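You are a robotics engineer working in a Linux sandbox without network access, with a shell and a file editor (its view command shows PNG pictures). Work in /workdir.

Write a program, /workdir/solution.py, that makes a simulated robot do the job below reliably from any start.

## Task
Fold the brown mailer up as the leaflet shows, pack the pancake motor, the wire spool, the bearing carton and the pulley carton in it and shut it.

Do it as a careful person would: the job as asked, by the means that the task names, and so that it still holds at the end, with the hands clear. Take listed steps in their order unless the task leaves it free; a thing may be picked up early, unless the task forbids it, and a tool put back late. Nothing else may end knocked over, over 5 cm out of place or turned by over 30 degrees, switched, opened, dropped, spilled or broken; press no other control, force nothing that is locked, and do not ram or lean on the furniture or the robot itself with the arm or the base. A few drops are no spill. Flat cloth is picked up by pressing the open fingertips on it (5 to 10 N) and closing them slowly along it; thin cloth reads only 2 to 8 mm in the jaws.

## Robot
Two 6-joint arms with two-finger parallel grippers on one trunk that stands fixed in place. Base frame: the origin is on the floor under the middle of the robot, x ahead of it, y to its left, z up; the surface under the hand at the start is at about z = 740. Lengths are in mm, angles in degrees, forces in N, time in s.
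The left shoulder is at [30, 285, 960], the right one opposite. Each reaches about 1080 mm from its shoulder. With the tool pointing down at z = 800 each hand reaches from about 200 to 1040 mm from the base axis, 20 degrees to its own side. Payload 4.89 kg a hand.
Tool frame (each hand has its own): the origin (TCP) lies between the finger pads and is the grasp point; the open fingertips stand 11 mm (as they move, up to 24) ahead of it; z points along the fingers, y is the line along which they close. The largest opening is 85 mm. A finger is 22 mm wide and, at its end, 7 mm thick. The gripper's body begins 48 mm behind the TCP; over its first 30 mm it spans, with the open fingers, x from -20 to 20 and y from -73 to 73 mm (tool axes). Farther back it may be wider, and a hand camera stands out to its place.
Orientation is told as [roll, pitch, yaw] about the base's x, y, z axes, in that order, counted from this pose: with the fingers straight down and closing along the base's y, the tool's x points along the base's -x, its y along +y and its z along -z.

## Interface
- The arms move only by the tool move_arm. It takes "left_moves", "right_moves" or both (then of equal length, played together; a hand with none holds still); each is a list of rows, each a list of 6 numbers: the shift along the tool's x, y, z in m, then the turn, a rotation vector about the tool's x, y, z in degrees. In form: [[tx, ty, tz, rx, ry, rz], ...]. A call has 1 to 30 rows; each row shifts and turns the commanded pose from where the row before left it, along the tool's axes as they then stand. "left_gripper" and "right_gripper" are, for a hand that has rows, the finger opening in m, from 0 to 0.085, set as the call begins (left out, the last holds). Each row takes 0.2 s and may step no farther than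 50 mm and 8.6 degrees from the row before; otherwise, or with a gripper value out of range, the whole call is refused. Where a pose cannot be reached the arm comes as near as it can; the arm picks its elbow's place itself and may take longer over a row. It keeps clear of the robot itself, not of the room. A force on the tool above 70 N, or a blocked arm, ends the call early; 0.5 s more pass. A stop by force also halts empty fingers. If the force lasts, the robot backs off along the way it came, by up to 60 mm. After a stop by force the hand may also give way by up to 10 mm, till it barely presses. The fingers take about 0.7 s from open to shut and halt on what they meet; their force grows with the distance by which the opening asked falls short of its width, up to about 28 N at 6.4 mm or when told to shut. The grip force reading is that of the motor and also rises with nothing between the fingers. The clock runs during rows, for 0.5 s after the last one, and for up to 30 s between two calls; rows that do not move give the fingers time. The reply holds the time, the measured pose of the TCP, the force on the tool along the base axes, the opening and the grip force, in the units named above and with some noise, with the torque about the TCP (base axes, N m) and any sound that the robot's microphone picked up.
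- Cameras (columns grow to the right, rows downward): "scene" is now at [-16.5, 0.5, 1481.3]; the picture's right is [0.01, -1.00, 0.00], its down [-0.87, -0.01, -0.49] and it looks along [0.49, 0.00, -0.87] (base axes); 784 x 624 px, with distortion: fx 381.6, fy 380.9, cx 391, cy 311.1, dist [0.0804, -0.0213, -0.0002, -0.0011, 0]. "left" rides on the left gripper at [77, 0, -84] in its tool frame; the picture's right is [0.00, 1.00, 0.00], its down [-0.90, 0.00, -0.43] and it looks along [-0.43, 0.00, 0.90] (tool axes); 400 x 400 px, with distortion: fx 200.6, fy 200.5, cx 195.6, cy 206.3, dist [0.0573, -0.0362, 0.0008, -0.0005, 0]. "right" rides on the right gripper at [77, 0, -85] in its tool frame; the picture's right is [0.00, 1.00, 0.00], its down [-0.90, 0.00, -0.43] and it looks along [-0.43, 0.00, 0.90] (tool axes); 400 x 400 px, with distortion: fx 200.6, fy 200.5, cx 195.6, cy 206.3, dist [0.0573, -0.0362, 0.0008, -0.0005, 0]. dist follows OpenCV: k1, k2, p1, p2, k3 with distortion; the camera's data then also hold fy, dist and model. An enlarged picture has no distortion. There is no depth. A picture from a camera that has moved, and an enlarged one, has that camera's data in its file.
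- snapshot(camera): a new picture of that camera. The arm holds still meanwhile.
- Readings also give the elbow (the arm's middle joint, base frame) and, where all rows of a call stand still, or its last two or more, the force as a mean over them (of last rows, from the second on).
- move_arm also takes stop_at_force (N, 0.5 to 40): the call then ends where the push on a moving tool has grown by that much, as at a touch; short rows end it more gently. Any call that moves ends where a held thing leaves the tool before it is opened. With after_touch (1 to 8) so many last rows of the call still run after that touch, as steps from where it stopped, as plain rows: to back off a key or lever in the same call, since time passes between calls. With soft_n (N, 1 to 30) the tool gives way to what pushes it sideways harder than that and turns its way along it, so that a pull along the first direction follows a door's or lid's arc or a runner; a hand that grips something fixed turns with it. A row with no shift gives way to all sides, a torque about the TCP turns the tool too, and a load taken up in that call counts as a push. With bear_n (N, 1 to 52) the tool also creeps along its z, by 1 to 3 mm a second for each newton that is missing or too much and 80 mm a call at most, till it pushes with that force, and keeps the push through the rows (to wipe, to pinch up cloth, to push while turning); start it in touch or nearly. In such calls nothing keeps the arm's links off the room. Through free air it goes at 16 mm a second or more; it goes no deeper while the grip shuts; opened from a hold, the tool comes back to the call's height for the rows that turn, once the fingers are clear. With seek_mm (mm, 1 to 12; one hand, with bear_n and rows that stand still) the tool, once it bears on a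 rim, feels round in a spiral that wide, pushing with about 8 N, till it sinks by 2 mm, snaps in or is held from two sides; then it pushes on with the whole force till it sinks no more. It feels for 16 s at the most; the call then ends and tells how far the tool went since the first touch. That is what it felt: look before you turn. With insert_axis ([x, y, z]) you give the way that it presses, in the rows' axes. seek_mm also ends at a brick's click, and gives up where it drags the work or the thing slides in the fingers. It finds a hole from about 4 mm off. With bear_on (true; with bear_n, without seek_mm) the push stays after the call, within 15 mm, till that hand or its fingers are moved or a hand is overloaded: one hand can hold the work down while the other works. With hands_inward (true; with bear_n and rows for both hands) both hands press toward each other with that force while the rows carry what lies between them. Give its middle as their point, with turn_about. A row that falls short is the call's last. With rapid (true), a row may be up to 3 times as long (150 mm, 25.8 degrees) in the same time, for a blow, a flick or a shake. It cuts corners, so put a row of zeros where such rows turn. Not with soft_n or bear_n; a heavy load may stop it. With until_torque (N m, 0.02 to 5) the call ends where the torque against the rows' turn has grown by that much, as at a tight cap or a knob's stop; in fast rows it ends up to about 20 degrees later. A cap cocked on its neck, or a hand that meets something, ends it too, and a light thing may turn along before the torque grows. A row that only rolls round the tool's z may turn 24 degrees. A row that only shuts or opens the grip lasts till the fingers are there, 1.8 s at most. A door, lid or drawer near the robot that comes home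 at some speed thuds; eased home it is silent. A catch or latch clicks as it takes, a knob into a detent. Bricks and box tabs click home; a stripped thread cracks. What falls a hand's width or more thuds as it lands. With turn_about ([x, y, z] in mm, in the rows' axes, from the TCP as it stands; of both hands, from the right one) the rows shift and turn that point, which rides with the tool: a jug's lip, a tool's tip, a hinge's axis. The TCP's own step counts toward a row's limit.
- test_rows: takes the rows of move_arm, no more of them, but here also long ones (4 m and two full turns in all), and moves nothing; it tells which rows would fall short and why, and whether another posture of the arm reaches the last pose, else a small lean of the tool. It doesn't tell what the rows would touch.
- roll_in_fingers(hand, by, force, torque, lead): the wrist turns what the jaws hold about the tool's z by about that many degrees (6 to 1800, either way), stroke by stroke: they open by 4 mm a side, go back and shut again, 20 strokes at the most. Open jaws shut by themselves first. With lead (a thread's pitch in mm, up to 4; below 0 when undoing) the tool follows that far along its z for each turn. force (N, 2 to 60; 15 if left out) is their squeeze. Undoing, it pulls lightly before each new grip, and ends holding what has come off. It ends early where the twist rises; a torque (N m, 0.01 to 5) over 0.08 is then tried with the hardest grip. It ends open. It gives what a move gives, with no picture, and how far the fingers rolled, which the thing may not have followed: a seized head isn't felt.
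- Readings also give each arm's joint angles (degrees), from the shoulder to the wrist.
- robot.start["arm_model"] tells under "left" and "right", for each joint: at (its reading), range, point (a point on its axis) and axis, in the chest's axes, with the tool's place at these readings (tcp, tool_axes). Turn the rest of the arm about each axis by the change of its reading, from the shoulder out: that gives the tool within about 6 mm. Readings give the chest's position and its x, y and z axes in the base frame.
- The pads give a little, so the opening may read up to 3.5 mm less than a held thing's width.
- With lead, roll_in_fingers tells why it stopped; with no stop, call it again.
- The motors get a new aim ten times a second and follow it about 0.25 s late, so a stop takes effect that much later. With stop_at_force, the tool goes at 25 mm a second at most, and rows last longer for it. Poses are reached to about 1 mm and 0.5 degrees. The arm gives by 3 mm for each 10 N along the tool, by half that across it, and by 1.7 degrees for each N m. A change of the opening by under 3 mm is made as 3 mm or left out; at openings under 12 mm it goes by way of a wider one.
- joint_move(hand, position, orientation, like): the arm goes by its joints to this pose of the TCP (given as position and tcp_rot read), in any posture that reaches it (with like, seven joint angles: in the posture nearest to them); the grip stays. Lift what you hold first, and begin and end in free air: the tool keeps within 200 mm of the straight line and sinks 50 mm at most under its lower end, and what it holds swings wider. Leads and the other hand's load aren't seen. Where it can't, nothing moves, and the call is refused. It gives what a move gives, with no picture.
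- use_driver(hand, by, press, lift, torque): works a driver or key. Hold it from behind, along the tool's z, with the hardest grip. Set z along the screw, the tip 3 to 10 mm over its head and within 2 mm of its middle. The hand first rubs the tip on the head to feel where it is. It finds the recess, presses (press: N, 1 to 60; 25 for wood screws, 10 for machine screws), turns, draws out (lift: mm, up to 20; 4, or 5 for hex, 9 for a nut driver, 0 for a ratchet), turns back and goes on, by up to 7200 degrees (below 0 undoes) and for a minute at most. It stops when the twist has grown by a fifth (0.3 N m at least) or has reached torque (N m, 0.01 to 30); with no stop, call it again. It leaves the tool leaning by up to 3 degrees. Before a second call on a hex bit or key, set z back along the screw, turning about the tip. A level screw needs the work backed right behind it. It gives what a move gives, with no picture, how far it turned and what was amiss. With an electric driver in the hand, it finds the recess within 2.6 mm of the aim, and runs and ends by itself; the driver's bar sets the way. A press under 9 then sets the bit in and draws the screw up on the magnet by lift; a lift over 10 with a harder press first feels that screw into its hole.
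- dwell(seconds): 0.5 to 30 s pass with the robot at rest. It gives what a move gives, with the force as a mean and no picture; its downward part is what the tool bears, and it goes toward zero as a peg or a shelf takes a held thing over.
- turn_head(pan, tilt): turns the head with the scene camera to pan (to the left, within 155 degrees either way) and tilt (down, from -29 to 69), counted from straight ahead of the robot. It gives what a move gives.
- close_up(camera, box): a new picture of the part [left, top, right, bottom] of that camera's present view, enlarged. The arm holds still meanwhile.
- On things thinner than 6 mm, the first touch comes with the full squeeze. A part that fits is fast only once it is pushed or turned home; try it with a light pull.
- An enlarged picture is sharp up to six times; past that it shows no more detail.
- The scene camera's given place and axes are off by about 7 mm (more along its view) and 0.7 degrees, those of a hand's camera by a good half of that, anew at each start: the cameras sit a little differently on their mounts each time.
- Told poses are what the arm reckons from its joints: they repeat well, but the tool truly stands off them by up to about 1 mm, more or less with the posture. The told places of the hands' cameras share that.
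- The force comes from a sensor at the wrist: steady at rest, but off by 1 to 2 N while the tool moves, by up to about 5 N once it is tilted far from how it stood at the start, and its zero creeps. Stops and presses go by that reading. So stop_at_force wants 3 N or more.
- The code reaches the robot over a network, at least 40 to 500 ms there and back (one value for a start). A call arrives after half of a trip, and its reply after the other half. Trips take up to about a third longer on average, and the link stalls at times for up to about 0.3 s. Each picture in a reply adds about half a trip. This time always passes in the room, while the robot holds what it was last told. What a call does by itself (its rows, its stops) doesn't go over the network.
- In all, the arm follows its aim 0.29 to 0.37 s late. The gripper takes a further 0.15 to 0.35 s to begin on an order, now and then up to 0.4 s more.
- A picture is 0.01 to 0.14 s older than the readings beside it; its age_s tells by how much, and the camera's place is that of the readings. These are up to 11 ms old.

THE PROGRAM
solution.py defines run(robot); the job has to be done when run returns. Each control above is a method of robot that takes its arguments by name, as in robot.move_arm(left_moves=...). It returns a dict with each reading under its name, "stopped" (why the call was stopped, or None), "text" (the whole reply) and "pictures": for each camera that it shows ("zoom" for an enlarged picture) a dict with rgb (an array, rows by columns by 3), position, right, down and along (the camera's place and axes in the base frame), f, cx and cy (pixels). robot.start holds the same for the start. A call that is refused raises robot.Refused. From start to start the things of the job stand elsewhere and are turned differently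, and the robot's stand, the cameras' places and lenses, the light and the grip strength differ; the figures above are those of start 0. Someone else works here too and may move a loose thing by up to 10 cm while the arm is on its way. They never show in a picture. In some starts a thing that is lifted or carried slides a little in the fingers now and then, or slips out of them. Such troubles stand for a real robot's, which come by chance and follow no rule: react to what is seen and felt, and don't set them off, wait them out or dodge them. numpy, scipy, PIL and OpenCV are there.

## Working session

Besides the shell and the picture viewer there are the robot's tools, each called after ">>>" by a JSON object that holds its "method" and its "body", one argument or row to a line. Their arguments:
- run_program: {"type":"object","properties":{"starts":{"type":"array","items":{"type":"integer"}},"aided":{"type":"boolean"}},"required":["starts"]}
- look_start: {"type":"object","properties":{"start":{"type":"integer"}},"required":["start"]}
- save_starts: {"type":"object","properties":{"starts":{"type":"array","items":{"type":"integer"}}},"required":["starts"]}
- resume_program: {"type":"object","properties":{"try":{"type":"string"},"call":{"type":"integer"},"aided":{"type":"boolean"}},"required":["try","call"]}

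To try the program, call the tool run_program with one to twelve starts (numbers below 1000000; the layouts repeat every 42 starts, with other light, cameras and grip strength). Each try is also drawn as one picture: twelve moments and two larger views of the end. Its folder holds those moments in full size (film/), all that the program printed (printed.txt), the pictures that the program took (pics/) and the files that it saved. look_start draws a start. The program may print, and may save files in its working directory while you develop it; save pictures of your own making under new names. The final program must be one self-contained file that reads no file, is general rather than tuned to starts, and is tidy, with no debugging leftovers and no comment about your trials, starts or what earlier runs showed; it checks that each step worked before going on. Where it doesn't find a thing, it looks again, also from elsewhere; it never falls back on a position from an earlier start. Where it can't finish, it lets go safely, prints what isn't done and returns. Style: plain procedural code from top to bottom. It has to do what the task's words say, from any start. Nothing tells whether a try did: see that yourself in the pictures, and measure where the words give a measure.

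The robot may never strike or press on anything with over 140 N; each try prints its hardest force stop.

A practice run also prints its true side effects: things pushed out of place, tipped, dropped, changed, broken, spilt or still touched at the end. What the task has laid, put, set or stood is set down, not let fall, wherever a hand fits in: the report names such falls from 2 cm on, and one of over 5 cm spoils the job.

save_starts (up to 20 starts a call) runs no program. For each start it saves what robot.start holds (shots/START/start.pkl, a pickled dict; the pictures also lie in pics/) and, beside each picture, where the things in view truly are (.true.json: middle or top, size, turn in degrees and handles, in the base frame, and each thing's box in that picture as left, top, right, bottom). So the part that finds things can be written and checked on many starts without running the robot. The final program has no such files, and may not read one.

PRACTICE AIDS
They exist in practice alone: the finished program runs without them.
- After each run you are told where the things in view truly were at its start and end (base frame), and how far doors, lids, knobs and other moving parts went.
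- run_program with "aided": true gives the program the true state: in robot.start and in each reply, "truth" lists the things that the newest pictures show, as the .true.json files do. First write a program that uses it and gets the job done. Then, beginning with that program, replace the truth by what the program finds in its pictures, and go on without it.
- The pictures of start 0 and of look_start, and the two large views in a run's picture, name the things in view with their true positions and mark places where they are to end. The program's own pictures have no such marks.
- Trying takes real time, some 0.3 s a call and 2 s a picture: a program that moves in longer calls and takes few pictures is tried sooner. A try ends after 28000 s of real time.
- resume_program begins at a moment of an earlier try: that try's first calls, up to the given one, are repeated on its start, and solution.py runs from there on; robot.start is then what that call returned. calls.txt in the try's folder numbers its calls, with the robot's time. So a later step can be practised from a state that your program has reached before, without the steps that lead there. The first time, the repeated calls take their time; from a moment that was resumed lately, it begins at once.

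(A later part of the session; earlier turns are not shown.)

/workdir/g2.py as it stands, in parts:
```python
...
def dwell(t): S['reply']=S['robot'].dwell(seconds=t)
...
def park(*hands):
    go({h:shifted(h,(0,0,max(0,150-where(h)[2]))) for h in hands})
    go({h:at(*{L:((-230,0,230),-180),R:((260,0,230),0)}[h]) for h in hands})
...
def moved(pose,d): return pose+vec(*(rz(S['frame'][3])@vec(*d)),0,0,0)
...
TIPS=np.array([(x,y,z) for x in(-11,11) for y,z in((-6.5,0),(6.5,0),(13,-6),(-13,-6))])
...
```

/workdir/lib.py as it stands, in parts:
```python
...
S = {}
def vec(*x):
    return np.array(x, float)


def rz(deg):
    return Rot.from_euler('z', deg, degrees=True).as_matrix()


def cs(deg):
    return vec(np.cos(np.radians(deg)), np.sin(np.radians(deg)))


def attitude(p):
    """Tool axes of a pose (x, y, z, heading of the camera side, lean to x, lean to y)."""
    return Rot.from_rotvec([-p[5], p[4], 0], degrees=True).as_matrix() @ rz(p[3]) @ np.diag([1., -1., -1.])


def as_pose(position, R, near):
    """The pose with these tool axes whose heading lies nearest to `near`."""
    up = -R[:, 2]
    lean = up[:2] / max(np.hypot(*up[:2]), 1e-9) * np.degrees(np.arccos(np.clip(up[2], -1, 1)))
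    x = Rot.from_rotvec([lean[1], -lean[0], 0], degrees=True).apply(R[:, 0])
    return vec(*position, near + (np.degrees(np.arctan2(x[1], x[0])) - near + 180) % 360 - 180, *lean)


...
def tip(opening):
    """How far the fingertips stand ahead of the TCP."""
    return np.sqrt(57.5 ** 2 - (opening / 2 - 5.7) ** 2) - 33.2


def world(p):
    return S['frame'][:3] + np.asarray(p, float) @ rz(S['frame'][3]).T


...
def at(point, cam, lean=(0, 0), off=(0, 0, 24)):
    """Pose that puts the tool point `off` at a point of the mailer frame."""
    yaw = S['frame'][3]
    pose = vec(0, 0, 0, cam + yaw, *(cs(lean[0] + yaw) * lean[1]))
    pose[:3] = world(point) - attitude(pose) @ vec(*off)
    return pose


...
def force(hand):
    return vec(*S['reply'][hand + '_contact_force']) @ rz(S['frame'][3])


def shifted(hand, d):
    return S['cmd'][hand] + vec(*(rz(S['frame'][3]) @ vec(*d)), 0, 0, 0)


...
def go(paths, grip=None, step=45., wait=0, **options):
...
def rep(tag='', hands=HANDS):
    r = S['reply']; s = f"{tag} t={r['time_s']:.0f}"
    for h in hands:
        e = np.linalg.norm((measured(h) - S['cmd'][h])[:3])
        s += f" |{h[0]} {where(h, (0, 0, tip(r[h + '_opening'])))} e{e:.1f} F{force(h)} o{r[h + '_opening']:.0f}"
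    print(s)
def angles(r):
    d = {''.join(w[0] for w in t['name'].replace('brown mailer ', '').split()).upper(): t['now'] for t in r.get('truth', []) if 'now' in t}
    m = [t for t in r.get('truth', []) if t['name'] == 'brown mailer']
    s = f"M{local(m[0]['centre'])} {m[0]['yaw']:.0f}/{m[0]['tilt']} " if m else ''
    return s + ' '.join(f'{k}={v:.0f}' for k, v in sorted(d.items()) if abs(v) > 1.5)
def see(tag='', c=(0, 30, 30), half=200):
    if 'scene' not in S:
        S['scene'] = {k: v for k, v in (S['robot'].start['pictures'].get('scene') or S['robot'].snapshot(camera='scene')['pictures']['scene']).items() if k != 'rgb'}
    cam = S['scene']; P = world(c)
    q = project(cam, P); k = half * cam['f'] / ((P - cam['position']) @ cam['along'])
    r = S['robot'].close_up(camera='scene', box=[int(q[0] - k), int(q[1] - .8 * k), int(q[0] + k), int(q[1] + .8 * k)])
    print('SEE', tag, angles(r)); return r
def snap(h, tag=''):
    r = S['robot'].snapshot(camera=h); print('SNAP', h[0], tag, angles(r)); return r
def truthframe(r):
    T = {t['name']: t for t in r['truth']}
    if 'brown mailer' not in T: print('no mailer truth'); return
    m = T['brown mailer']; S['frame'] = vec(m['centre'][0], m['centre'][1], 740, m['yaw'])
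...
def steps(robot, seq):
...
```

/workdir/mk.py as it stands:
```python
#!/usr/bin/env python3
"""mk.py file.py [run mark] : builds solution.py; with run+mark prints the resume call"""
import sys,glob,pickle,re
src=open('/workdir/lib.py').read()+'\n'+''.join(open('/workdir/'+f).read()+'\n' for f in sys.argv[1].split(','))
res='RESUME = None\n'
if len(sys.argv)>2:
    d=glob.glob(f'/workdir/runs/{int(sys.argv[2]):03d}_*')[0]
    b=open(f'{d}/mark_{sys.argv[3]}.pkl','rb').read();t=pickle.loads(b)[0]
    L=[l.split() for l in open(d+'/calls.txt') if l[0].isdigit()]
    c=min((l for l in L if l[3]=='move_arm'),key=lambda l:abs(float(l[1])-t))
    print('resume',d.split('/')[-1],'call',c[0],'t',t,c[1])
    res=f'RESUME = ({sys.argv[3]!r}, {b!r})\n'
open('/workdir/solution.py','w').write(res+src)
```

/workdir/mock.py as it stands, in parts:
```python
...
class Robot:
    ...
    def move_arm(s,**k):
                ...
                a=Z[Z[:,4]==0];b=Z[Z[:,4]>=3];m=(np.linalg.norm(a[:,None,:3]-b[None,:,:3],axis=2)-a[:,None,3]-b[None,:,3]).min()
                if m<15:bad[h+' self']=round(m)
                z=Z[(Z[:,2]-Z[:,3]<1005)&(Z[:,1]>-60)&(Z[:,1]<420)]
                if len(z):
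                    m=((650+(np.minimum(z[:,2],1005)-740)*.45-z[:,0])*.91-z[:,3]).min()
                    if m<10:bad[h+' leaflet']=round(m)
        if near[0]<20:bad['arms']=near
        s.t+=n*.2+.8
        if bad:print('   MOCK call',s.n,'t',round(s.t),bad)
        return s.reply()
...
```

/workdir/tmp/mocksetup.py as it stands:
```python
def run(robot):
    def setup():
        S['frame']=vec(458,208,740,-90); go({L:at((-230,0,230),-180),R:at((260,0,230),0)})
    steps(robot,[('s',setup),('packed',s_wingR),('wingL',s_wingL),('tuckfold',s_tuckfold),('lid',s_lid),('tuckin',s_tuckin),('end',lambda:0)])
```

View /workdir/tmp/leaf.png

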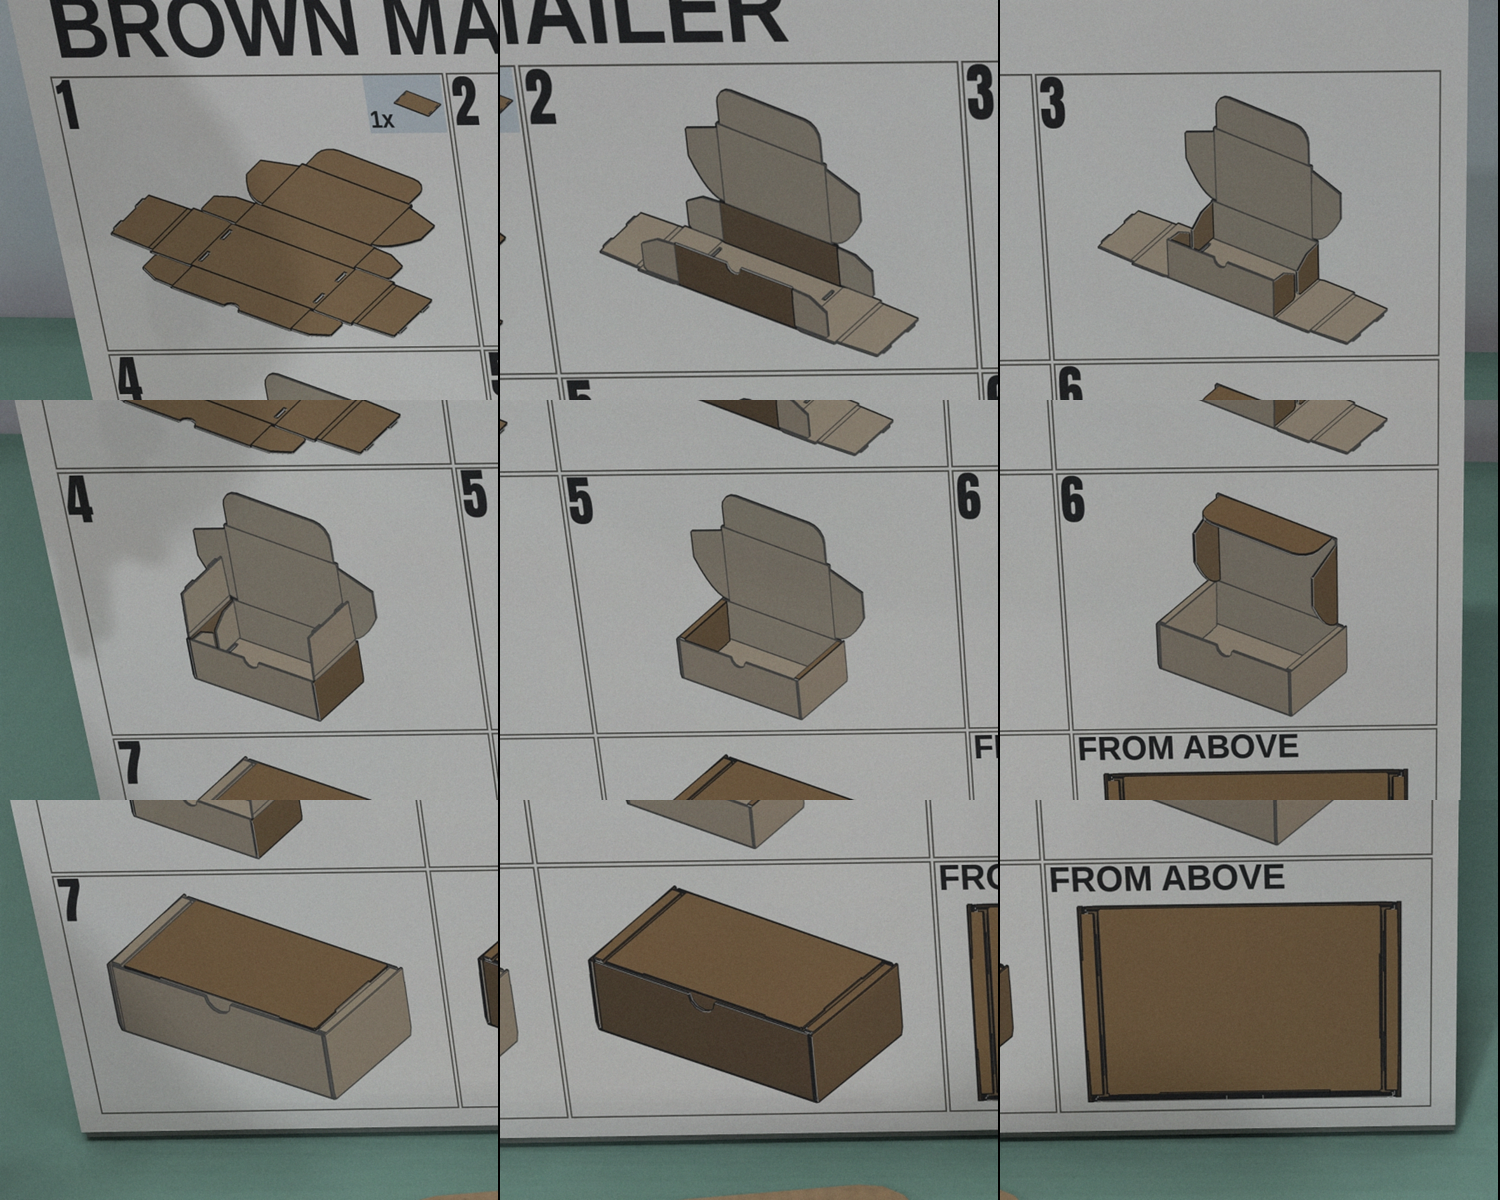

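```bash
cd /workdir && ls runs/028_start0 runs/028_start0/pics && cat sheet.py && ./mk.py g2.py,h2.py,tmp/mocksetup.py; python3 mock.py
```

```text
runs/028_start0:
calls.txt
film
film.png
mark_pack.pkl
mark_packed.pkl
pics
printed.txt
solution.py

runs/028_start0/pics:
246_right.json
246_right.png
249_right.json
249_right.png
254_right.json
254_right.png
259_right.json
259_right.png
263_right.json
263_right.png
268_right.json
268_right.png
273_right.json
273_right.png
277_right.json
277_right.png
282_right.json
282_right.png
287_right.json
287_right.png
290_right.json
290_right.png
296_right.json
296_right.png
301_right.json
301_right.png
305_zoom.json
305_zoom.png
import sys,glob,os
from PIL import Image,ImageDraw
# usage: sheet.py run [first last] -> tmp/s.png
run=sys.argv[1]
d=sorted(glob.glob(f'/workdir/runs/{int(run):03d}_*'))[0] if run.isdigit() else run
fs=[f for f in sorted(glob.glob(d+'/pics/*.png')) if not os.path.basename(f).startswith('000')]
if len(sys.argv)>2: fs=eval('fs['+sys.argv[2]+']') if ':' in sys.argv[2] else [fs[int(i)] for i in sys.argv[2].split(',')]
cols=int(sys.argv[3]) if len(sys.argv)>3 else 3
w=1260//cols if len(fs)>1 else 784;h=int(w*.8)
cols=min(cols,len(fs))
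W=Image.new('RGB',(w*cols,h*((len(fs)+cols-1)//cols)))
for i,f in enumerate(fs):
    im=Image.open(f).convert('RGB');k=min(w/im.width,h/im.height);im=im.resize((int(im.width*k),int(im.height*k)),Image.LANCZOS).point(lambda v:min(255,int(255*(v/255)**.75)))
    ImageDraw.Draw(im).text((3,3),os.path.basename(f),fill=(255,255,0));W.paste(im,((i%cols)*w,(i//cols)*h))
W.save('/workdir/tmp/s.png');print(len(fs))
== s
== packed
[0. 0. 0.]
== wingL
[0. 0. 0.]
== tuckfold
== lid
   MOCK call 36 t 84 {'right reach': 1, 'right fast': 38, 'right j2': -48}
   MOCK call 37 t 86 {'right j2': -66}
   MOCK call 38 t 88 {'right j1': 114, 'right j2': -78, 'right table': -15}
   MOCK call 39 t 93 {'right j1': 110, 'right j2': -52, 'right table': 2}
== tuckin
   MOCK call 41 t 96 {'right j2': -49}
   MOCK call 42 t 99 {'right j2': -74, 'right j1': 111, 'right table': 9}
   MOCK call 43 t 101 {'right j1': 114, 'right j2': -77, 'right table': -13}
   MOCK call 44 t 102 {'right j1': 115, 'right j2': -76, 'right table': -16}
   MOCK call 45 t 104 {'right j1': 125, 'right j2': -88, 'right table': -81}
   MOCK call 46 t 106 {'right j1': 120, 'right j2': -83, 'right table': -51}
   MOCK call 47 t 107 {'right j1': 115, 'right j2': -81, 'right table': -22}
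   MOCK call 48 t 109 {'right j1': 116, 'right j2': -80, 'right table': -24}
   MOCK call 49 t 111 {'right j1': 120, 'right j2': -82, 'right table': -50}
   MOCK call 50 t 117 {'right j1': 109, 'right j2': -77, 'right table': -17}
   MOCK call 52 t 120 {'right j1': 109, 'right j2': -77}
   MOCK call 53 t 122 {'right j1': 108, 'right j2': -103}
== end
total time 133 calls 54
```

```bash
cd /workdir && python3 - <<'E'
import re
s=open('mock.py').read()
s=s.replace("        if bad:print(","        if os.environ.get('Q'):print('  q',s.n,*[np.round(a.q) for a in s.arm.values()],near)\n        if bad:print(")
open('mock.py','w').write(s)
E
Q=1 python3 mock.py | sed -n 26,46p; python3 -c "
import pickle
m=pickle.load(open('shots/0/start.pkl','rb'))['arm_model']['right']
for k,v in m.items(): print(k,v)"
```

```text
[0. 0. 0.]
  q 22 [-30.  31. 108.  82.  41. -46.] [ 36.  46.  59. 107.  64. -50.] (77, 'finger', 'finger', 4)
  q 23 [-32.  24. 116.  82.  43. -48.] [ 36.  46.  59. 107.  64. -50.] (75, 'finger', 'finger', 7)
  q 24 [-29.  22. 119.  85.  41. -45.] [ 36.  46.  59. 107.  64. -50.] (54, 'finger', 'finger', 4)
  q 25 [-26.  24. 118.  87.  38. -43.] [ 36.  46.  59. 107.  64. -50.] (31, 'finger', 'finger', 4)
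  q 26 [-39.  24. 109.  71.  49. -53.] [ 36.  46.  59. 107.  64. -50.] (44, 'finger', 'finger', 0)
  q 27 [-39.  24. 109.  71.  49. -53.] [ 36.  46.  59. 107.  64. -50.] (128, 'finger', 'finger', 0)
== tuckfold
  q 28 [ -21.    5.  140.  136.   66. -113.] [ 36.  46.  59. 107.  64. -50.] (88, 'finger', 'finger', 15)
  q 29 [ -21.    8.  141.  139.   66. -113.] [ 36.  46.  59. 107.  64. -50.] (89, 'finger', 'finger', 0)
  q 30 [ -21.    8.  141.  139.   66. -113.] [ 52.  59.  85. 215. 117. -74.] (71, 'body', 'body', 13)
  q 31 [ -21.    8.  141.  139.   66. -113.] [ 47.  40.  88. 169.  98. -53.] (74, 'body', 'body', 0)
  q 32 [ -21.    8.  141.  139.   66. -113.] [ 47.  40.  88. 169.  98. -53.] (81, 'finger', 'finger', 0)
  q 33 [ -21.    8.  141.  139.   66. -113.] [ 50.  33.  90. 164. 100. -51.] (80, 'body', 'finger', 1)
  q 34 [ -21.    8.  141.  139.   66. -113.] [ 50.  33.  90. 164. 100. -51.] (80, 'body', 'finger', 0)
== lid
  q 35 [ -21.    8.  141.  139.   66. -113.] [ 34.  52.  36.  81.  77. -57.] (104, 'body', 'finger', 0)
  q 36 [ -21.    8.  141.  139.   66. -113.] [ 40.  97. -48.  34.  77. -52.] (109, 'body', 'finger', 12)
   MOCK call 36 t 84 {'right reach': 1, 'right fast': 38, 'right j2': -48}
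  q 37 [ -21.    8.  141.  139.   66. -113.] [ 45. 105. -66.  34.  84. -46.] (93, 'body', 'finger', 5)
   MOCK call 37 t 86 {'right j2': -66}
at [-0.57, 9.55, 0.0, 91.17, 100.66, 90.01, -0.46]
range [[-170.0, 170.0], [-95.0, 112.0], [0.0, 0.0], [2.0, 164.0], [-66.0, 273.0], [-170.0, 170.0], [-175.0, 175.0]]
point [[60.0, -420.0, 0.0], [61.4, -282.0, 0.0], [61.4, -282.0, 0.0], [130.6, -413.7, 419.1], [515.7, -417.5, 346.2], [517.0, -290.5, 346.2], [616.9, -291.5, 246.1]]
axis [[0.0, 0.0, 1.0], [0.0099, 1.0, 0.0], [0.0, 0.0, 0.0], [0.0099, 1.0, 0.0], [-0.0099, -1.0, 0.0], [-1.0, 0.0099, 0.0011], [-0.0011, -0.0002, -1.0]]
slides [False, False, False, False, False, False, False]
tcp [616.7, -291.6, 104.0]
tool_axes [[-1.0, 0.0019, 0.0011], [0.0019, 1.0, -0.0002], [-0.0011, -0.0002, -1.0]]
```

```bash
cd /workdir && cat > h2.py <<'E'
def lidp(u,l,n,a):
    c,s=cs(a); return vec(u,56.5-l*c-n*s,59.5+l*s-n*c)
def tilted(point,cam,lean,tilt,off=(0,0,24)):
    """like at(), then tipped toward the robot by tilt about the u axis through the point"""
    p=at(point,cam,lean,off); Rm=Rot.from_rotvec(rz(S['frame'][3])[:,0]*tilt,degrees=True).as_matrix()@attitude(p)
    return as_pose(world(point)-Rm@vec(*off),Rm,p[3])
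def tuckgrip(hand,a,tau,d,u):
    su=1 if hand==R else -1; t=90-a+tau
    return tilted(lidp(u,109.5,0,a)+d*vec(0,-cs(t)[1],cs(t)[0]),-90+90*su,(90-90*su,22),t)
def holdlid(hand,u):
    go({hand:[tuckgrip(hand,111,5,110,u),tuckgrip(hand,111,5,75,u)]},{hand:70}); truthframe(snap(hand))
    go({hand:tuckgrip(hand,111,5,14,u)},step=25); go({},{hand:0},wait=3); zero=force(hand)
    go({hand:tuckgrip(hand,107,2,10,u)},step=3); rep('lidhold',[hand]); print(force(hand)-zero)
def wing(hand,su,top=166):
    cam=-90; lean=(90-90*su,68); a=107
    Rm=rz(-S['frame'][3])@attitude(tilted((0,0,0),cam,lean,90-a))
    def P(e,back=0):
        d=lidp(su*cs(e)[0],0,cs(e)[1],a)-lidp(0,0,0,a); n=lidp(-su*cs(e)[1],0,cs(e)[0],a)-lidp(0,0,0,a)
        h=(TIPS@Rm.T@n).max()
        return tilted(lidp(su*82,60,0,a)+36*d-(1.5+h)*n,cam,lean,90-a,(0,0,24+back))
    go({hand:[P(-20,90),P(-20)]},{hand:0})
    for e0,e1 in ((-8,60),(72,120),(132,top)):
        go({hand:[P(e) for e in np.linspace(e0,e1,5)]},step=12); rep(angles(S['reply']))
    snap(hand); dwell(5)
    go({hand:[P(e) for e in (140,115,90,75)]+[P(75,90)]},step=25); snap(hand)
def s_wingL():
    go({L:at((-250,90,210),-90,(180,55)),R:at((150,100,300),0,(0,22))})
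    holdlid(R,-45); snap(R); wing(L,-1)
    go({},{R:60},wait=2); go({R:tuckgrip(R,111,5,110,-45)})
def s_wingR():
    go({L:at((-150,90,320),-180,(180,22)),R:at((150,100,300),0,(0,22))})
    go({R:at((250,90,190),-90,(0,55))})
    holdlid(L,45); snap(L); wing(R,1)
def holdwall(hand,su,newton=30):
    cam=-90+90*su; lean=(90-90*su,26); p=vec(su*97.8,-15,58.8)
    go({hand:[at(p+(su*30,0,70),cam,lean),at(p+(0,0,6),cam,lean)]},{hand:0}); zero=force(hand)
    c,s=cs(lean[1]); d=-vec(*(cs(lean[0])*s*c*.13),.3*c*c+.17*s*s)
    go({hand:at(p+d*newton,cam,lean)},step=4); rep('wall',[hand])
def s_tuckfold():
    holdwall(R,1)
    go({L:[tuckgrip(L,a,t,14,45) for a,t in ((112,10),(122,30),(130,55),(134,80),(134,100),(134,116))]},step=12); rep(); snap(L); dwell(4)
    go({L:[tuckgrip(L,a,t,14,45) for a,t in ((128,90),(118,64))]},step=15)
    go({},{L:30},wait=2); go({L:tuckgrip(L,118,64,85,45)}); snap(L)
def s_lid():
    go({L:[at((-30,20,290),-180,(180,15)),at((-20,150,230),-180,(120,15))]},{L:0})
    A=lambda a,l=92:at(lidp(0,l,-1.5,a),-180,(90,np.interp(a,(40,120),(0,40))),(0,-6.5*np.sign(cs(-270)@cs(90)),24))
    go({L:[A(130)]+[A(a) for a in (115,100,88,80)]},step=20); rep(); snap(L)
    go({L:[A(a) for a in (72,64,56)]},step=8); rep(angles(S['reply']))
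    go({L:[A(a) for a in (48,40,30,22)]},step=15); rep(); snap(L); dwell(3)
    go({L:[A(35),A(50),A(65),moved(A(65),(0,15,50))]},step=25); snap(L); see('lid',(0,20,70),170)
def vblock(a,tau,up=0,o=52,d=30):
    g=np.degrees(np.arcsin(d*cs(tau)[1]/o)); t=90-a+tau
    front=lidp(0,109.5,0,a)+d*vec(0,-cs(t)[1],cs(t)[0])+1.5*vec(0,cs(t)[0],cs(t)[1])
    return tilted(front,-180,(0,0),g-a,(0,o/2*np.sign(cs(-270)@cs(-90)),tip(o)+up))
def s_tuckin():
    go({L:vblock(55,60,45)},{L:52},wait=1)
    for path in ([vblock(55,60),vblock(46,62),vblock(40,70)],[vblock(38,85),vblock(36,100)],[vblock(35,118),vblock(32,120)],[vblock(26,118),vblock(20,114),vblock(15,108)]):
        go({L:path},step=7); rep(); snap(L)
    F=lambda v,w:at((0,v,w),-180,(0,0),(0,-26*np.sign(cs(-270)@cs(-90)),tip(52)))
    go({L:[F(-12,74),F(-20,66),F(-22,58)]},step=5); rep(); snap(L)
    go({L:shifted(L,(0,0,40))}); snap(L)
    go({L:at((0,-40,90),-180)},{L:0},wait=2); go({L:at((0,-40,54),-180)},step=5); rep(); snap(L); dwell(5)
    go({L:shifted(L,(0,0,90))}); snap(L); go({R:shifted(R,(10,0,60))}); park(L,R); see('shut',(0,0,50),140); dwell(10); see('shut',(0,0,50),140)
SEQ=[('packed',s_wingL),('wingR',s_wingR),('tuckfold',s_tuckfold),('lid',s_lid),('tuckin',s_tuckin),('end',lambda:0)]
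def run(robot):
    steps(robot,SEQ)
E
cat > tmp/mocksetup.py <<'E'
def run(robot):
    def setup():
        S['frame']=vec(458,208,740,-90); go({L:at((-230,0,230),-180),R:at((260,0,230),0)})
    steps(robot,[('s',setup)]+SEQ)
E
./mk.py g2.py,h2.py,tmp/mocksetup.py; Q=1 python3 mock.py | grep -v "no mailer" | cut -c1-150
```

```text
  q 1 [ 12.  13.  93. 106.  90.  12.] [ -1.  10.  91. 101.  90.  -0.] (305, 'finger', 'finger', 0)
== s
  q 2 [ -22.  -12.  123.  111.   90. -112.] [ 28.   8. 103. 112.  90. -62.] (309, 'finger', 'finger', 0)
  q 3 [ -22.  -12.  123.  111.   90. -112.] [ 28.   8. 103. 112.  90. -62.] (368, 'w2', 'w2', 0)
== packed
  q 4 [-42.  17. 103.  76.  52. -57.] [ 25.  18.  86. 114.  70. -63.] (365, 'upper', 'finger', 6)
  q 5 [-42.  17. 103.  76.  52. -57.] [ 35.  48.  47.  95.  63. -52.] (180, 'finger', 'finger', 5)
  q 6 [-42.  17. 103.  76.  52. -57.] [ 36.  48.  56. 105.  63. -51.] (181, 'finger', 'finger', 0)
  q 7 [-42.  17. 103.  76.  52. -57.] [ 36.  48.  56. 105.  63. -51.] (189, 'finger', 'finger', 0)
  q 8 [-42.  17. 103.  76.  52. -57.] [ 36.  46.  59. 107.  64. -50.] (189, 'finger', 'finger', 0)
[0. 0. 0.]
  q 9 [-30.  31. 108.  82.  41. -46.] [ 36.  46.  59. 107.  64. -50.] (77, 'finger', 'finger', 4)
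  q 10 [-32.  24. 116.  82.  43. -48.] [ 36.  46.  59. 107.  64. -50.] (75, 'finger', 'finger', 7)
  q 11 [-29.  22. 119.  85.  41. -45.] [ 36.  46.  59. 107.  64. -50.] (54, 'finger', 'finger', 4)
  q 12 [-26.  24. 118.  87.  38. -43.] [ 36.  46.  59. 107.  64. -50.] (31, 'finger', 'finger', 4)
  q 13 [-39.  24. 109.  71.  49. -53.] [ 36.  46.  59. 107.  64. -50.] (44, 'finger', 'finger', 0)
  q 14 [-39.  24. 109.  71.  49. -53.] [ 36.  46.  59. 107.  64. -50.] (128, 'finger', 'finger', 0)
  q 15 [-39.  24. 109.  71.  49. -53.] [ 35.  49.  40.  89.  63. -52.] (139, 'finger', 'finger', 0)
  q 16 [-39.  24. 109.  71.  49. -53.] [ 35.  49.  40.  89.  63. -52.] (176, 'finger', 'finger', 0)
== wingR
  q 17 [ -20.   -2.  101.   91.   69. -112.] [ 25.  18.  86. 114.  70. -63.] (177, 'finger', 'finger', 0)
  q 18 [ -20.   -2.  101.   91.   69. -112.] [  3.  18. 120. 142.  35.   5.] (289, 'finger', 'finger', 0)
  q 19 [  2.  17.  93.  94.  67. -88.] [  3.  18. 120. 142.  35.   5.] (183, 'finger', 'finger', 5)
  q 20 [  2.  18. 101. 103.  67. -88.] [  3.  18. 120. 142.  35.   5.] (181, 'finger', 'finger', 0)
  q 21 [  2.  18. 101. 103.  67. -88.] [  3.  18. 120. 142.  35.   5.] (182, 'finger', 'finger', 0)
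  q 22 [  2.  16. 103. 105.  67. -87.] [  3.  18. 120. 142.  35.   5.] (182, 'finger', 'finger', 0)
[0. 0. 0.]
  q 23 [  2.  16. 103. 105.  67. -87.] [ 14.  45. 107. 171.  22.  38.] (78, 'finger', 'finger', 4)
  q 24 [  2.  16. 103. 105.  67. -87.] [ 16.  41. 115. 178.  23.  42.] (75, 'finger', 'finger', 7)
  q 25 [  2.  16. 103. 105.  67. -87.] [ 20.  44. 112. 185.  25.  51.] (54, 'finger', 'finger', 4)
  q 26 [  2.  16. 103. 105.  67. -87.] [ 21.  46. 107. 186.  25.  54.] (31, 'finger', 'finger', 4)
  q 27 [  2.  16. 103. 105.  67. -87.] [  8.  29. 121. 153.  21.  21.] (44, 'finger', 'finger', 0)
  q 28 [  2.  16. 103. 105.  67. -87.] [  8.  29. 121. 153.  21.  21.] (128, 'finger', 'finger', 0)
== tuckfold
  q 29 [  2.  16. 103. 105.  67. -87.] [ 33.  30. 113. 157.  69. -54.] (88, 'finger', 'finger', 15)
  q 30 [  2.  16. 103. 105.  67. -87.] [ 34.  32. 113. 159.  69. -54.] (89, 'finger', 'finger', 0)
  q 31 [  5.  46. 140. 259.  72. -88.] [ 34.  32. 113. 159.  69. -54.] (71, 'body', 'body', 13)
  q 32 [  4.  10. 138. 185.  70. -87.] [ 34.  32. 113. 159.  69. -54.] (74, 'body', 'body', 0)
  q 33 [  4.  10. 138. 185.  70. -87.] [ 34.  32. 113. 159.  69. -54.] (81, 'finger', 'finger', 0)
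  q 34 [  4.  -4. 140. 173.  71. -86.] [ 34.  32. 113. 159.  69. -54.] (80, 'finger', 'body', 1)
  q 35 [  4.  -4. 140. 173.  71. -86.] [ 34.  32. 113. 159.  69. -54.] (80, 'finger', 'body', 0)
== lid
  q 36 [  2.  19.  87.  94.  82. -89.] [ 34.  32. 113. 159.  69. -54.] (104, 'finger', 'body', 0)
  q 37 [  8.  17. 102. 100.  87. -82.] [ 34.  32. 113. 159.  69. -54.] (109, 'finger', 'body', 12)
  q 38 [ 10.   8. 118. 118.  89. -80.] [ 34.  32. 113. 159.  69. -54.] (94, 'finger', 'body', 5)
  q 39 [ 11.   5. 131. 136.  90. -79.] [ 34.  32. 113. 159.  69. -54.] (77, 'body', 'body', 4)
  q 40 [  9.   9. 106. 103.  88. -81.] [ 34.  32. 113. 159.  69. -54.] (84, 'body', 'body', 0)
  q 41 [  9.   9. 106. 103.  88. -81.] [ 34.  32. 113. 159.  69. -54.] (110, 'finger', 'body', 0)
== tuckin
  q 42 [  8.  14. 103.  92.  86. -82.] [ 34.  32. 113. 159.  69. -54.] (100, 'finger', 'body', 1)
  q 43 [ 11.   5. 126. 124.  89. -79.] [ 34.  32. 113. 159.  69. -54.] (82, 'body', 'body', 11)
  q 44 [ 11.   6. 130. 134.  90. -79.] [ 34.  32. 113. 159.  69. -54.] (76, 'body', 'body', 3)
  q 45 [ 11.   8. 129. 135.  90. -79.] [ 34.  32. 113. 159.  69. -54.] (73, 'body', 'body', 2)
  q 46 [ 14.  10. 145. 172.  94. -76.] [ 34.  32. 113. 159.  69. -54.] (71, 'body', 'body', 1)
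  q 47 [ 12.   8. 137. 145.  90. -78.] [ 34.  32. 113. 159.  69. -54.] (71, 'body', 'body', 3)
  q 48 [ 12.   2. 134. 136.  90. -78.] [ 34.  32. 113. 159.  69. -54.] (80, 'body', 'body', 0)
  q 49 [ 12.   4. 133. 137.  90. -78.] [ 34.  32. 113. 159.  69. -54.] (77, 'body', 'body', 0)
  q 50 [ 12.   9. 136. 145.  90. -78.] [ 34.  32. 113. 159.  69. -54.] (69, 'body', 'body', 7)
  q 51 [ 12.  -3. 129. 127.  90. -78.] [ 34.  32. 113. 159.  69. -54.] (80, 'body', 'body', 0)
  q 52 [ 12.  -3. 129. 127.  90. -78.] [ 33.  24. 112. 151.  68. -54.] (85, 'body', 'body', 1)
  q 53 [ 12.  -3. 129. 126.  90. -78.] [ 33.  20. 110. 145.  68. -54.] (79, 'body', 'body', 0)
  q 54 [ -22.  -12.  123.  111.   90. -112.] [ 28.   8. 103. 112.  90. -62.] (133, 'body', 'body', 0)
  q 55 [ -22.  -12.  123.  111.   90. -112.] [ 28.   8. 103. 112.  90. -62.] (368, 'w2', 'w2', 0)
== end
total time 136 calls 55
```

```bash
cd /workdir && ./mk.py g2.py,h2.py 28 packed
```

```text
resume 028_start0 call 255 t 442.8 442.8
```

>>> {"method": "resume_program", "body": {
  "try": "028_start0",
  "call": 255,
  "aided": true
}}

```text
start 0: the program ran to its end; ended at 589 s after 83 calls; force stops 0; side effects: none; picture: runs/029_start0/film.png
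truly, at the start (base frame, mm): brown mailer middle [360.0, 152.0, 741.0], turned -83.0 degrees; pancake motor middle [409.0, -132.0, 764.0], turned -97.0 degrees; brown mailer inside top [364.0, 153.0, 743.0], turned -83.0 degrees; wire spool middle [400.0, -207.0, 758.0], turned -97.0 degrees; bearing carton middle [326.0, -122.0, 758.0], turned -97.0 degrees; pulley carton middle [317.0, -197.0, 759.0], turned -97.0 degrees; mailer leaflet middle [758.0, 172.0, 873.0], turned -88.0 degrees; brown mailer tuck flap middle [607.0, 184.0, 741.0], turned to -0.0 degrees (shut 90.0, open 0.0); brown mailer lid middle [528.0, 174.0, 741.0], turned to -0.0 degrees (shut 90.0, open 0.0); brown mailer right lid wing middle [542.0, 71.0, 741.0], turned to 0.0 degrees (shut 90.0, open 0.0); brown mailer left lid wing middle [516.0, 276.0, 741.0], turned to 0.0 degrees (shut 90.0, open 0.0); brown mailer back wall middle [445.0, 163.0, 741.0], turned to -0.0 degrees (shut 90.0, open 0.0); brown mailer right back ear middle [458.0, 49.0, 741.0], turned to 0.0 degrees (shut 90.0, open 0.0); brown mailer left back ear middle [429.0, 277.0, 741.0], turned to 0.0 degrees (shut 90.0, open 0.0); brown mailer right outer wall middle [375.0, 31.0, 741.0], turned to -0.0 degrees (shut 90.0, open 0.0); brown mailer left outer wall middle [344.0, 274.0, 741.0], turned to -0.0 degrees (shut 90.0, open 0.0)
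truly, at the end (base frame, mm): brown mailer middle [442.0, 209.0, 741.0], turned -90.0 degrees; brown mailer left wall top middle [443.0, 299.0, 799.0], turned to 93.0 degrees (shut 90.0, open 0.0); brown mailer right wall top middle [441.0, 119.0, 799.0], turned to 92.3 degrees (shut 90.0, open 0.0); brown mailer left outer wall middle [443.0, 303.0, 771.0], turned to 89.5 degrees (shut 90.0, open 0.0); brown mailer left lid wing middle [443.0, 288.0, 776.0], turned to 99.0 degrees (shut 90.0, open 0.0); brown mailer left inner wall middle [443.0, 296.0, 771.0], turned to 86.2 degrees (shut 90.0, open 0.0); brown mailer left front ear middle [411.0, 300.0, 770.0], turned to 89.5 degrees (shut 90.0, open 0.0); brown mailer right outer wall middle [441.0, 116.0, 771.0], turned to 89.5 degrees (shut 90.0, open 0.0); brown mailer right inner wall middle [441.0, 123.0, 771.0], turned to 87.0 degrees (shut 90.0, open 0.0); brown mailer right lid wing middle [442.0, 131.0, 776.0], turned to 100.6 degrees (shut 90.0, open 0.0); brown mailer right front ear middle [409.0, 119.0, 770.0], turned to 89.5 degrees (shut 90.0, open 0.0); spares board middle [363.0, -165.0, 744.0], turned -97.0 degrees; brown mailer lid middle [442.0, 209.0, 797.0], turned to 91.1 degrees (shut 90.0, open 0.0); brown mailer back wall middle [498.0, 209.0, 771.0], turned to 91.2 degrees (shut 90.0, open 0.0); brown mailer front wall middle [385.0, 210.0, 770.0], turned to 89.2 degrees (shut 90.0, open 0.0); brown mailer tuck flap middle [388.0, 210.0, 769.0], turned to 88.4 degrees (shut 90.0, open 0.0)
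truly, parts that move: brown mailer tuck flap turns from 90 (shut) to 0 (open) degrees: -0 at the start, -0 to 116.1 on the way, 88.4 at the end; brown mailer lid turns from 90 (shut) to 0 (open) degrees: -0 at the start, -38.6 to 91.2 on the way, 91.1 at the end; brown mailer right lid wing turns from 90 (shut) to 0 (open) degrees: 0 at the start, 0 to 172 on the way, 100.6 at the end; brown mailer left lid wing turns from 90 (shut) to 0 (open) degrees: 0 at the start, 0 to 168.9 on the way, 99 at the end; brown mailer back wall turns from 90 (shut) to 0 (open) degrees: -0 at the start, -0 to 91.3 on the way, 91.2 at the end; brown mailer right back ear turns from 90 (shut) to 0 (open) degrees: 0 at the start, 0 to 90 on the way, 90 at the end; brown mailer left back ear turns from 90 (shut) to 0 (open) degrees: 0 at the start, 0 to 89.5 on the way, 89.5 at the end; brown mailer right outer wall turns from 90 (shut) to 0 (open) degrees: -0 at the start, -0 to 90.4 on the way, 89.5 at the end
99 RBE=90 RIW=87 RLW=101 ROW=90 RWT=92 TF=64
== lid
 t=534 |l [ -0.2  47.1 149.9] e2.1 F[-0.3  1.5  0. ] o0 |r [ 95.1 -11.6  58.3] e8.3 F[ 4.4  3.2 18.8] o0
SNAP l  M[-1.1 -6.   1. ] -90/0 BW=91 FW=90 L=6 LIW=86 LLW=99 LWT=93 RLW=101 ROW=90 RWT=92 TF=64
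M[-1.1 -6.   1. ] -90/0 BW=91 FW=90 L=28 LIW=86 LLW=99 LWT=93 RLW=101 ROW=90 RWT=92 TF=64 t=537 |l [ -0.2  12.5 137.8] e2.2 F[-0.2  2.1  0.7] o0 |r [ 95.2 -11.8  58.3] e8.2 F[ 4.3  2.6 18.6] o0
 t=538 |l [  0.3 -22.1  97.7] e2.4 F[-0.2  1.6  1.8] o0 |r [ 95.2 -11.9  58.2] e8.1 F[ 4.2  2.5 18.8] o0
SNAP l  M[-1.1 -6.   1. ] -90/0 BW=91 FW=90 L=63 LIW=86 LLW=99 LWT=93 RLW=101 ROW=90 RWT=92 TF=64
SNAP l  M[-2.1 -6.   1. ] -90/0 BW=91 FW=90 L=35 LIW=86 LLW=99 LWT=93 RLW=101 ROW=90 RWT=92 TF=64
SEE lid M[-2.1 -6.   1. ] -90/0 BW=91 FW=90 L=35 LLW=99 RFE=90 RIW=87 RLW=101 ROW=90 RWT=92 TF=64
== tuckin
 t=551 |l [  0.  -29.4 115.5] e2.8 F[-0.3 -0.2  0.3] o52 |r [ 95.  -12.2  58.2] e8.1 F[ 3.8  2.5 18.4] o0
SNAP l  M[-2.1 -6.   1. ] -90/0 FW=90 L=47 LLW=99 LWT=93 RFE=90 RIW=87 RLW=101 ROW=90 RWT=92 TF=74
 t=553 |l [  0.1 -22.1  99.5] e2.8 F[-0.9 -3.4  2.7] o53 |r [ 95.  -12.1  58.2] e8.1 F[ 3.7  2.7 18.5] o0
SNAP l  M[-2.1 -6.   1. ] -90/0 FW=90 L=52 LLW=99 LWT=93 RFE=90 RIW=87 RLW=101 ROW=90 RWT=92 TF=105
 t=554 |l [  0.1 -15.7  90.5] e4.3 F[-1.7 -7.5  4.1] o54 |r [ 95.  -12.1  58.2] e8.1 F[ 3.6  2.5 18.2] o0
SNAP l  M[-2.1 -6.   1. ] -90/0 BW=87 FW=90 L=60 LLW=99 RFE=90 RIW=87 RLW=101 ROW=90 RWT=92 TF=116
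 t=557 |l [  0.3 -25.4  68.7] e2.7 F[-1.3 -2.8  1.9] o53 |r [ 95.1 -12.3  58. ] e7.8 F[ 4.2  1.9 18.4] o0
SNAP l  M[-2.1 -6.   1. ] -91/0 FW=90 L=73 LLW=99 LWT=93 RFE=90 RIW=87 RLW=101 ROW=90 RWT=92 TF=113
 t=560 |l [  0.4 -48.6  60.5] e2.7 F[-0.7  1.5  2.9] o52 |r [ 95.2 -12.7  58. ] e7.7 F[ 4.6  1.2 18.4] o0
SNAP l  M[-2.1 -6.   1. ] -90/0 FW=89 L=89 LLW=99 LWT=93 RFE=90 RIW=87 RLW=101 ROW=90 RWT=92 TF=91
SNAP l  M[-2.1 -6.   1. ] -90/0 FW=89 L=89 LLW=99 LWT=93 RFE=90 RIW=87 RLW=101 ROW=90 RWT=92 TF=91
 t=565 |l [  0.8 -40.5  57.1] e3.3 F[-0.6  0.9  3.7] o0 |r [ 95.1 -12.7  58. ] e7.7 F[ 4.3  1.3 18.2] o0
SNAP l  M[-2.1 -6.   1. ] -90/0 FW=89 L=91 LLW=99 LWT=93 RFE=90 RIW=87 RLW=101 ROW=90 RWT=92 TF=88
SNAP l  M[-2.1 -6.   1. ] -90/0 BW=91 FW=89 L=91 LWT=93 RFE=90 RIW=87 RLW=101 ROW=90 RWT=92 TF=88
SEE shut M[-2.1 -6.   1. ] -90/0 LFE=90 LIW=86 LLW=99 LOW=90 LWT=93 RFE=90 RIW=87 RLW=101 ROW=90 RWT=92
SEE shut M[-2.1 -6.   1. ] -90/0 LFE=90 LIW=86 LLW=99 LOW=90 LWT=93 RFE=90 RIW=87 RLW=101 ROW=90 RWT=92
== end
```

```bash
cd /workdir; head -40 runs/029_start0/printed.txt | cut -c1-220; python3 sheet.py 29 : 6
```

```text
== packed
SNAP r  M[0. 0. 1.] -90/0 BW=89 L=-21 LIW=86 LOW=90 LWT=94 RWT=93 TF=5
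lidhold t=455 |r [-46.6  92.4 175.4] e2.5 F[-1.7  3.5  5.2] o3
[-1.5  1.8  4.8]
SNAP r  M[0. 0. 1.] -90/0 BW=91 L=-19 LIW=86 LOW=90 LWT=94 RIW=87 RWT=93 TF=3
M[  2. -12.   2.] -89/0 BW=91 FW=89 L=-24 LIW=86 LLW=53 LOW=90 LWT=94 RWT=93 TF=9 t=459 |l [-108.5   48.2  125.7] e1.3 F[-2.2  3.2  0.7] o0 |r [-46.3  90.5 171.4] e2.7 F[ 1.  -0.5 -1.3] o3
M[  2. -11.   2.] -89/0 BW=91 FW=89 L=-24 LIW=86 LLW=116 LOW=90 LWT=94 RWT=93 TF=9 t=461 |l [-72.5  38.9 128.7] e1.9 F[-4.1  0.6  0.5] o0 |r [-46.   91.6 171.9] e2.1 F[ 2.5  0.5 -0.7] o3
M[  2. -10.   2.] -89/0 BW=91 FW=89 L=-24 LIW=86 LLW=168 LOW=90 LWT=94 RWT=93 TF=8 t=463 |l [-51.   52.4 124.4] e2.2 F[-2.5 -0.4  1.1] o0 |r [-46.3  91.6 172.1] e2.1 F[ 2.2  2.  -0.1] o3
SNAP l  M[  2. -10.   2.] -89/0 BW=90 FW=89 L=-24 LIW=86 LLW=169 LOW=90 LWT=94 RWT=93 TF=8
SNAP l  M[  2. -10.   2.] -89/0 BW=90 L=-23 LIW=86 LLW=99 LOW=90 LWT=94 RIW=87 RWT=92 TF=8
== wingR
SNAP l  M[  1. -10.   1.] -89/0 BW=90 L=-23 LLW=99 LWT=94 RIW=87 ROW=90 RWT=92 TF=8
lidhold t=491 |l [ 44.6  92.7 178.4] e4.9 F[-0.3  3.7  8.5] o3
[0.3 4.1 8.2]
SNAP l  M[ 1. -0.  1.] -89/0 BW=91 L=-20 LIW=86 LLW=99 LWT=94 RIW=87 ROW=90 RWT=92 TF=4
M[ -1.2 -14.    2. ] -90/0 BW=91 FW=89 L=-25 LLW=99 LWT=94 RIW=87 RLW=54 ROW=90 RWT=92 TF=9 t=495 |l [ 44.7  89.7 174.5] e1.5 F[-1.2 -1.9  0.8] o3 |r [106.8  49.2 123.8] e1.5 F[ 4.1  4.9 -2.3] o0
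M[ -2.2 -13.    2. ] -90/0 BW=90 FW=90 L=-24 LLW=99 LWT=94 RIW=87 RLW=124 ROW=90 RWT=92 TF=9 t=497 |l [ 43.8  90.6 174.4] e1.4 F[-3.7 -0.   0.7] o3 |r [ 71.1  40.2 126.2] e1.3 F[ 6.1  2.7 -2.1] o0
M[ -0.2 -12.    2. ] -89/0 BW=90 FW=90 L=-23 LLW=99 LWT=94 RIW=87 RLW=172 ROW=90 RWT=92 TF=8 t=499 |l [ 44.   91.5 174.8] e1.5 F[-3.1  2.7  1.2] o3 |r [ 49.4  53.3 122.2] e1.2 F[ 5.8 -1.4  1. ] o0
SNAP r  M[ -0.2 -12.    2. ] -89/0 BW=90 FW=90 L=-23 LLW=99 LWT=94 RIW=87 RLW=172 ROW=90 RWT=92 TF=8
SNAP r  M[  0.8 -12.    1. ] -89/0 BW=90 L=-22 LIW=86 LLW=99 LWT=94 RIW=87 RLW=101 ROW=90 RWT=92 TF=8
== tuckfold
wall t=514 |r [ 95.1 -14.3  59.6] e9.0 F[ 4.7 -3.3 21.8] o0
 t=518 |l [ 44.4 115.6 144.2] e4.2 F[-2.  -5.   0.9] o3 |r [ 94.4 -10.8  58.8] e9.2 F[ 2.6  6.6 19.7] o0
SNAP l  M[-1.1 -6.   2. ] -90/0 BW=85 FW=90 L=-38 LLW=99 RBE=90 RIW=87 RLW=101 ROW=90 RWT=92 TF=114
SNAP l  M[-1.1 -6.   1. ] -90/0 BW=89 FW=90 L=-24 LLW=99 RBE=90 RIW=87 RLW=101 ROW=90 RWT=92 TF=64
== lid
 t=534 |l [ -0.2  47.1 149.9] e2.1 F[-0.3  1.5  0. ] o0 |r [ 95.1 -11.6  58.3] e8.3 F[ 4.4  3.2 18.8] o0
SNAP l  M[-1.1 -6.   1. ] -90/0 BW=91 FW=90 L=6 LIW=86 LLW=99 LWT=93 RLW=101 ROW=90 RWT=92 TF=64
M[-1.1 -6.   1. ] -90/0 BW=91 FW=90 L=28 LIW=86 LLW=99 LWT=93 RLW=101 ROW=90 RWT=92 TF=64 t=537 |l [ -0.2  12.5 137.8] e2.2 F[-0.2  2.1  0.7] o0 |r [ 95.2 -11.8  58.3] e8.2 F[ 4.3  2.6 18.6] o0
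 t=538 |l [  0.3 -22.1  97.7] e2.4 F[-0.2  1.6  1.8] o0 |r [ 95.2 -11.9  58.2] e8.1 F[ 4.2  2.5 18.8] o0
SNAP l  M[-1.1 -6.   1. ] -90/0 BW=91 FW=90 L=63 LIW=86 LLW=99 LWT=93 RLW=101 ROW=90 RWT=92 TF=64
SNAP l  M[-2.1 -6.   1. ] -90/0 BW=91 FW=90 L=35 LIW=86 LLW=99 LWT=93 RLW=101 ROW=90 RWT=92 TF=64
SEE lid M[-2.1 -6.   1. ] -90/0 BW=91 FW=90 L=35 LLW=99 RFE=90 RIW=87 RLW=101 ROW=90 RWT=92 TF=64
== tuckin
 t=551 |l [  0.  -29.4 115.5] e2.8 F[-0.3 -0.2  0.3] o52 |r [ 95.  -12.2  58.2] e8.1 F[ 3.8  2.5 18.4] o0
SNAP l  M[-2.1 -6.   1. ] -90/0 FW=90 L=47 LLW=99 LWT=93 RFE=90 RIW=87 RLW=101 ROW=90 RWT=92 TF=74
 t=553 |l [  0.1 -22.1  99.5] e2.8 F[-0.9 -3.4  2.7] o53 |r [ 95.  -12.1  58.2] e8.1 F[ 3.7  2.7 18.5] o0
SNAP l  M[-2.1 -6.   1. ] -90/0 FW=90 L=52 LLW=99 LWT=93 RFE=90 RIW=87 RLW=101 ROW=90 RWT=92 TF=105
 t=554 |l [  0.1 -15.7  90.5] e4.3 F[-1.7 -7.5  4.1] o54 |r [ 95.  -12.1  58.2] e8.1 F[ 3.6  2.5 18.2] o0
SNAP l  M[-2.1 -6.   1. ] -90/0 BW=87 FW=90 L=60 LLW=99 RFE=90 RIW=87 RLW=101 ROW=90 RWT=92 TF=116
24
```

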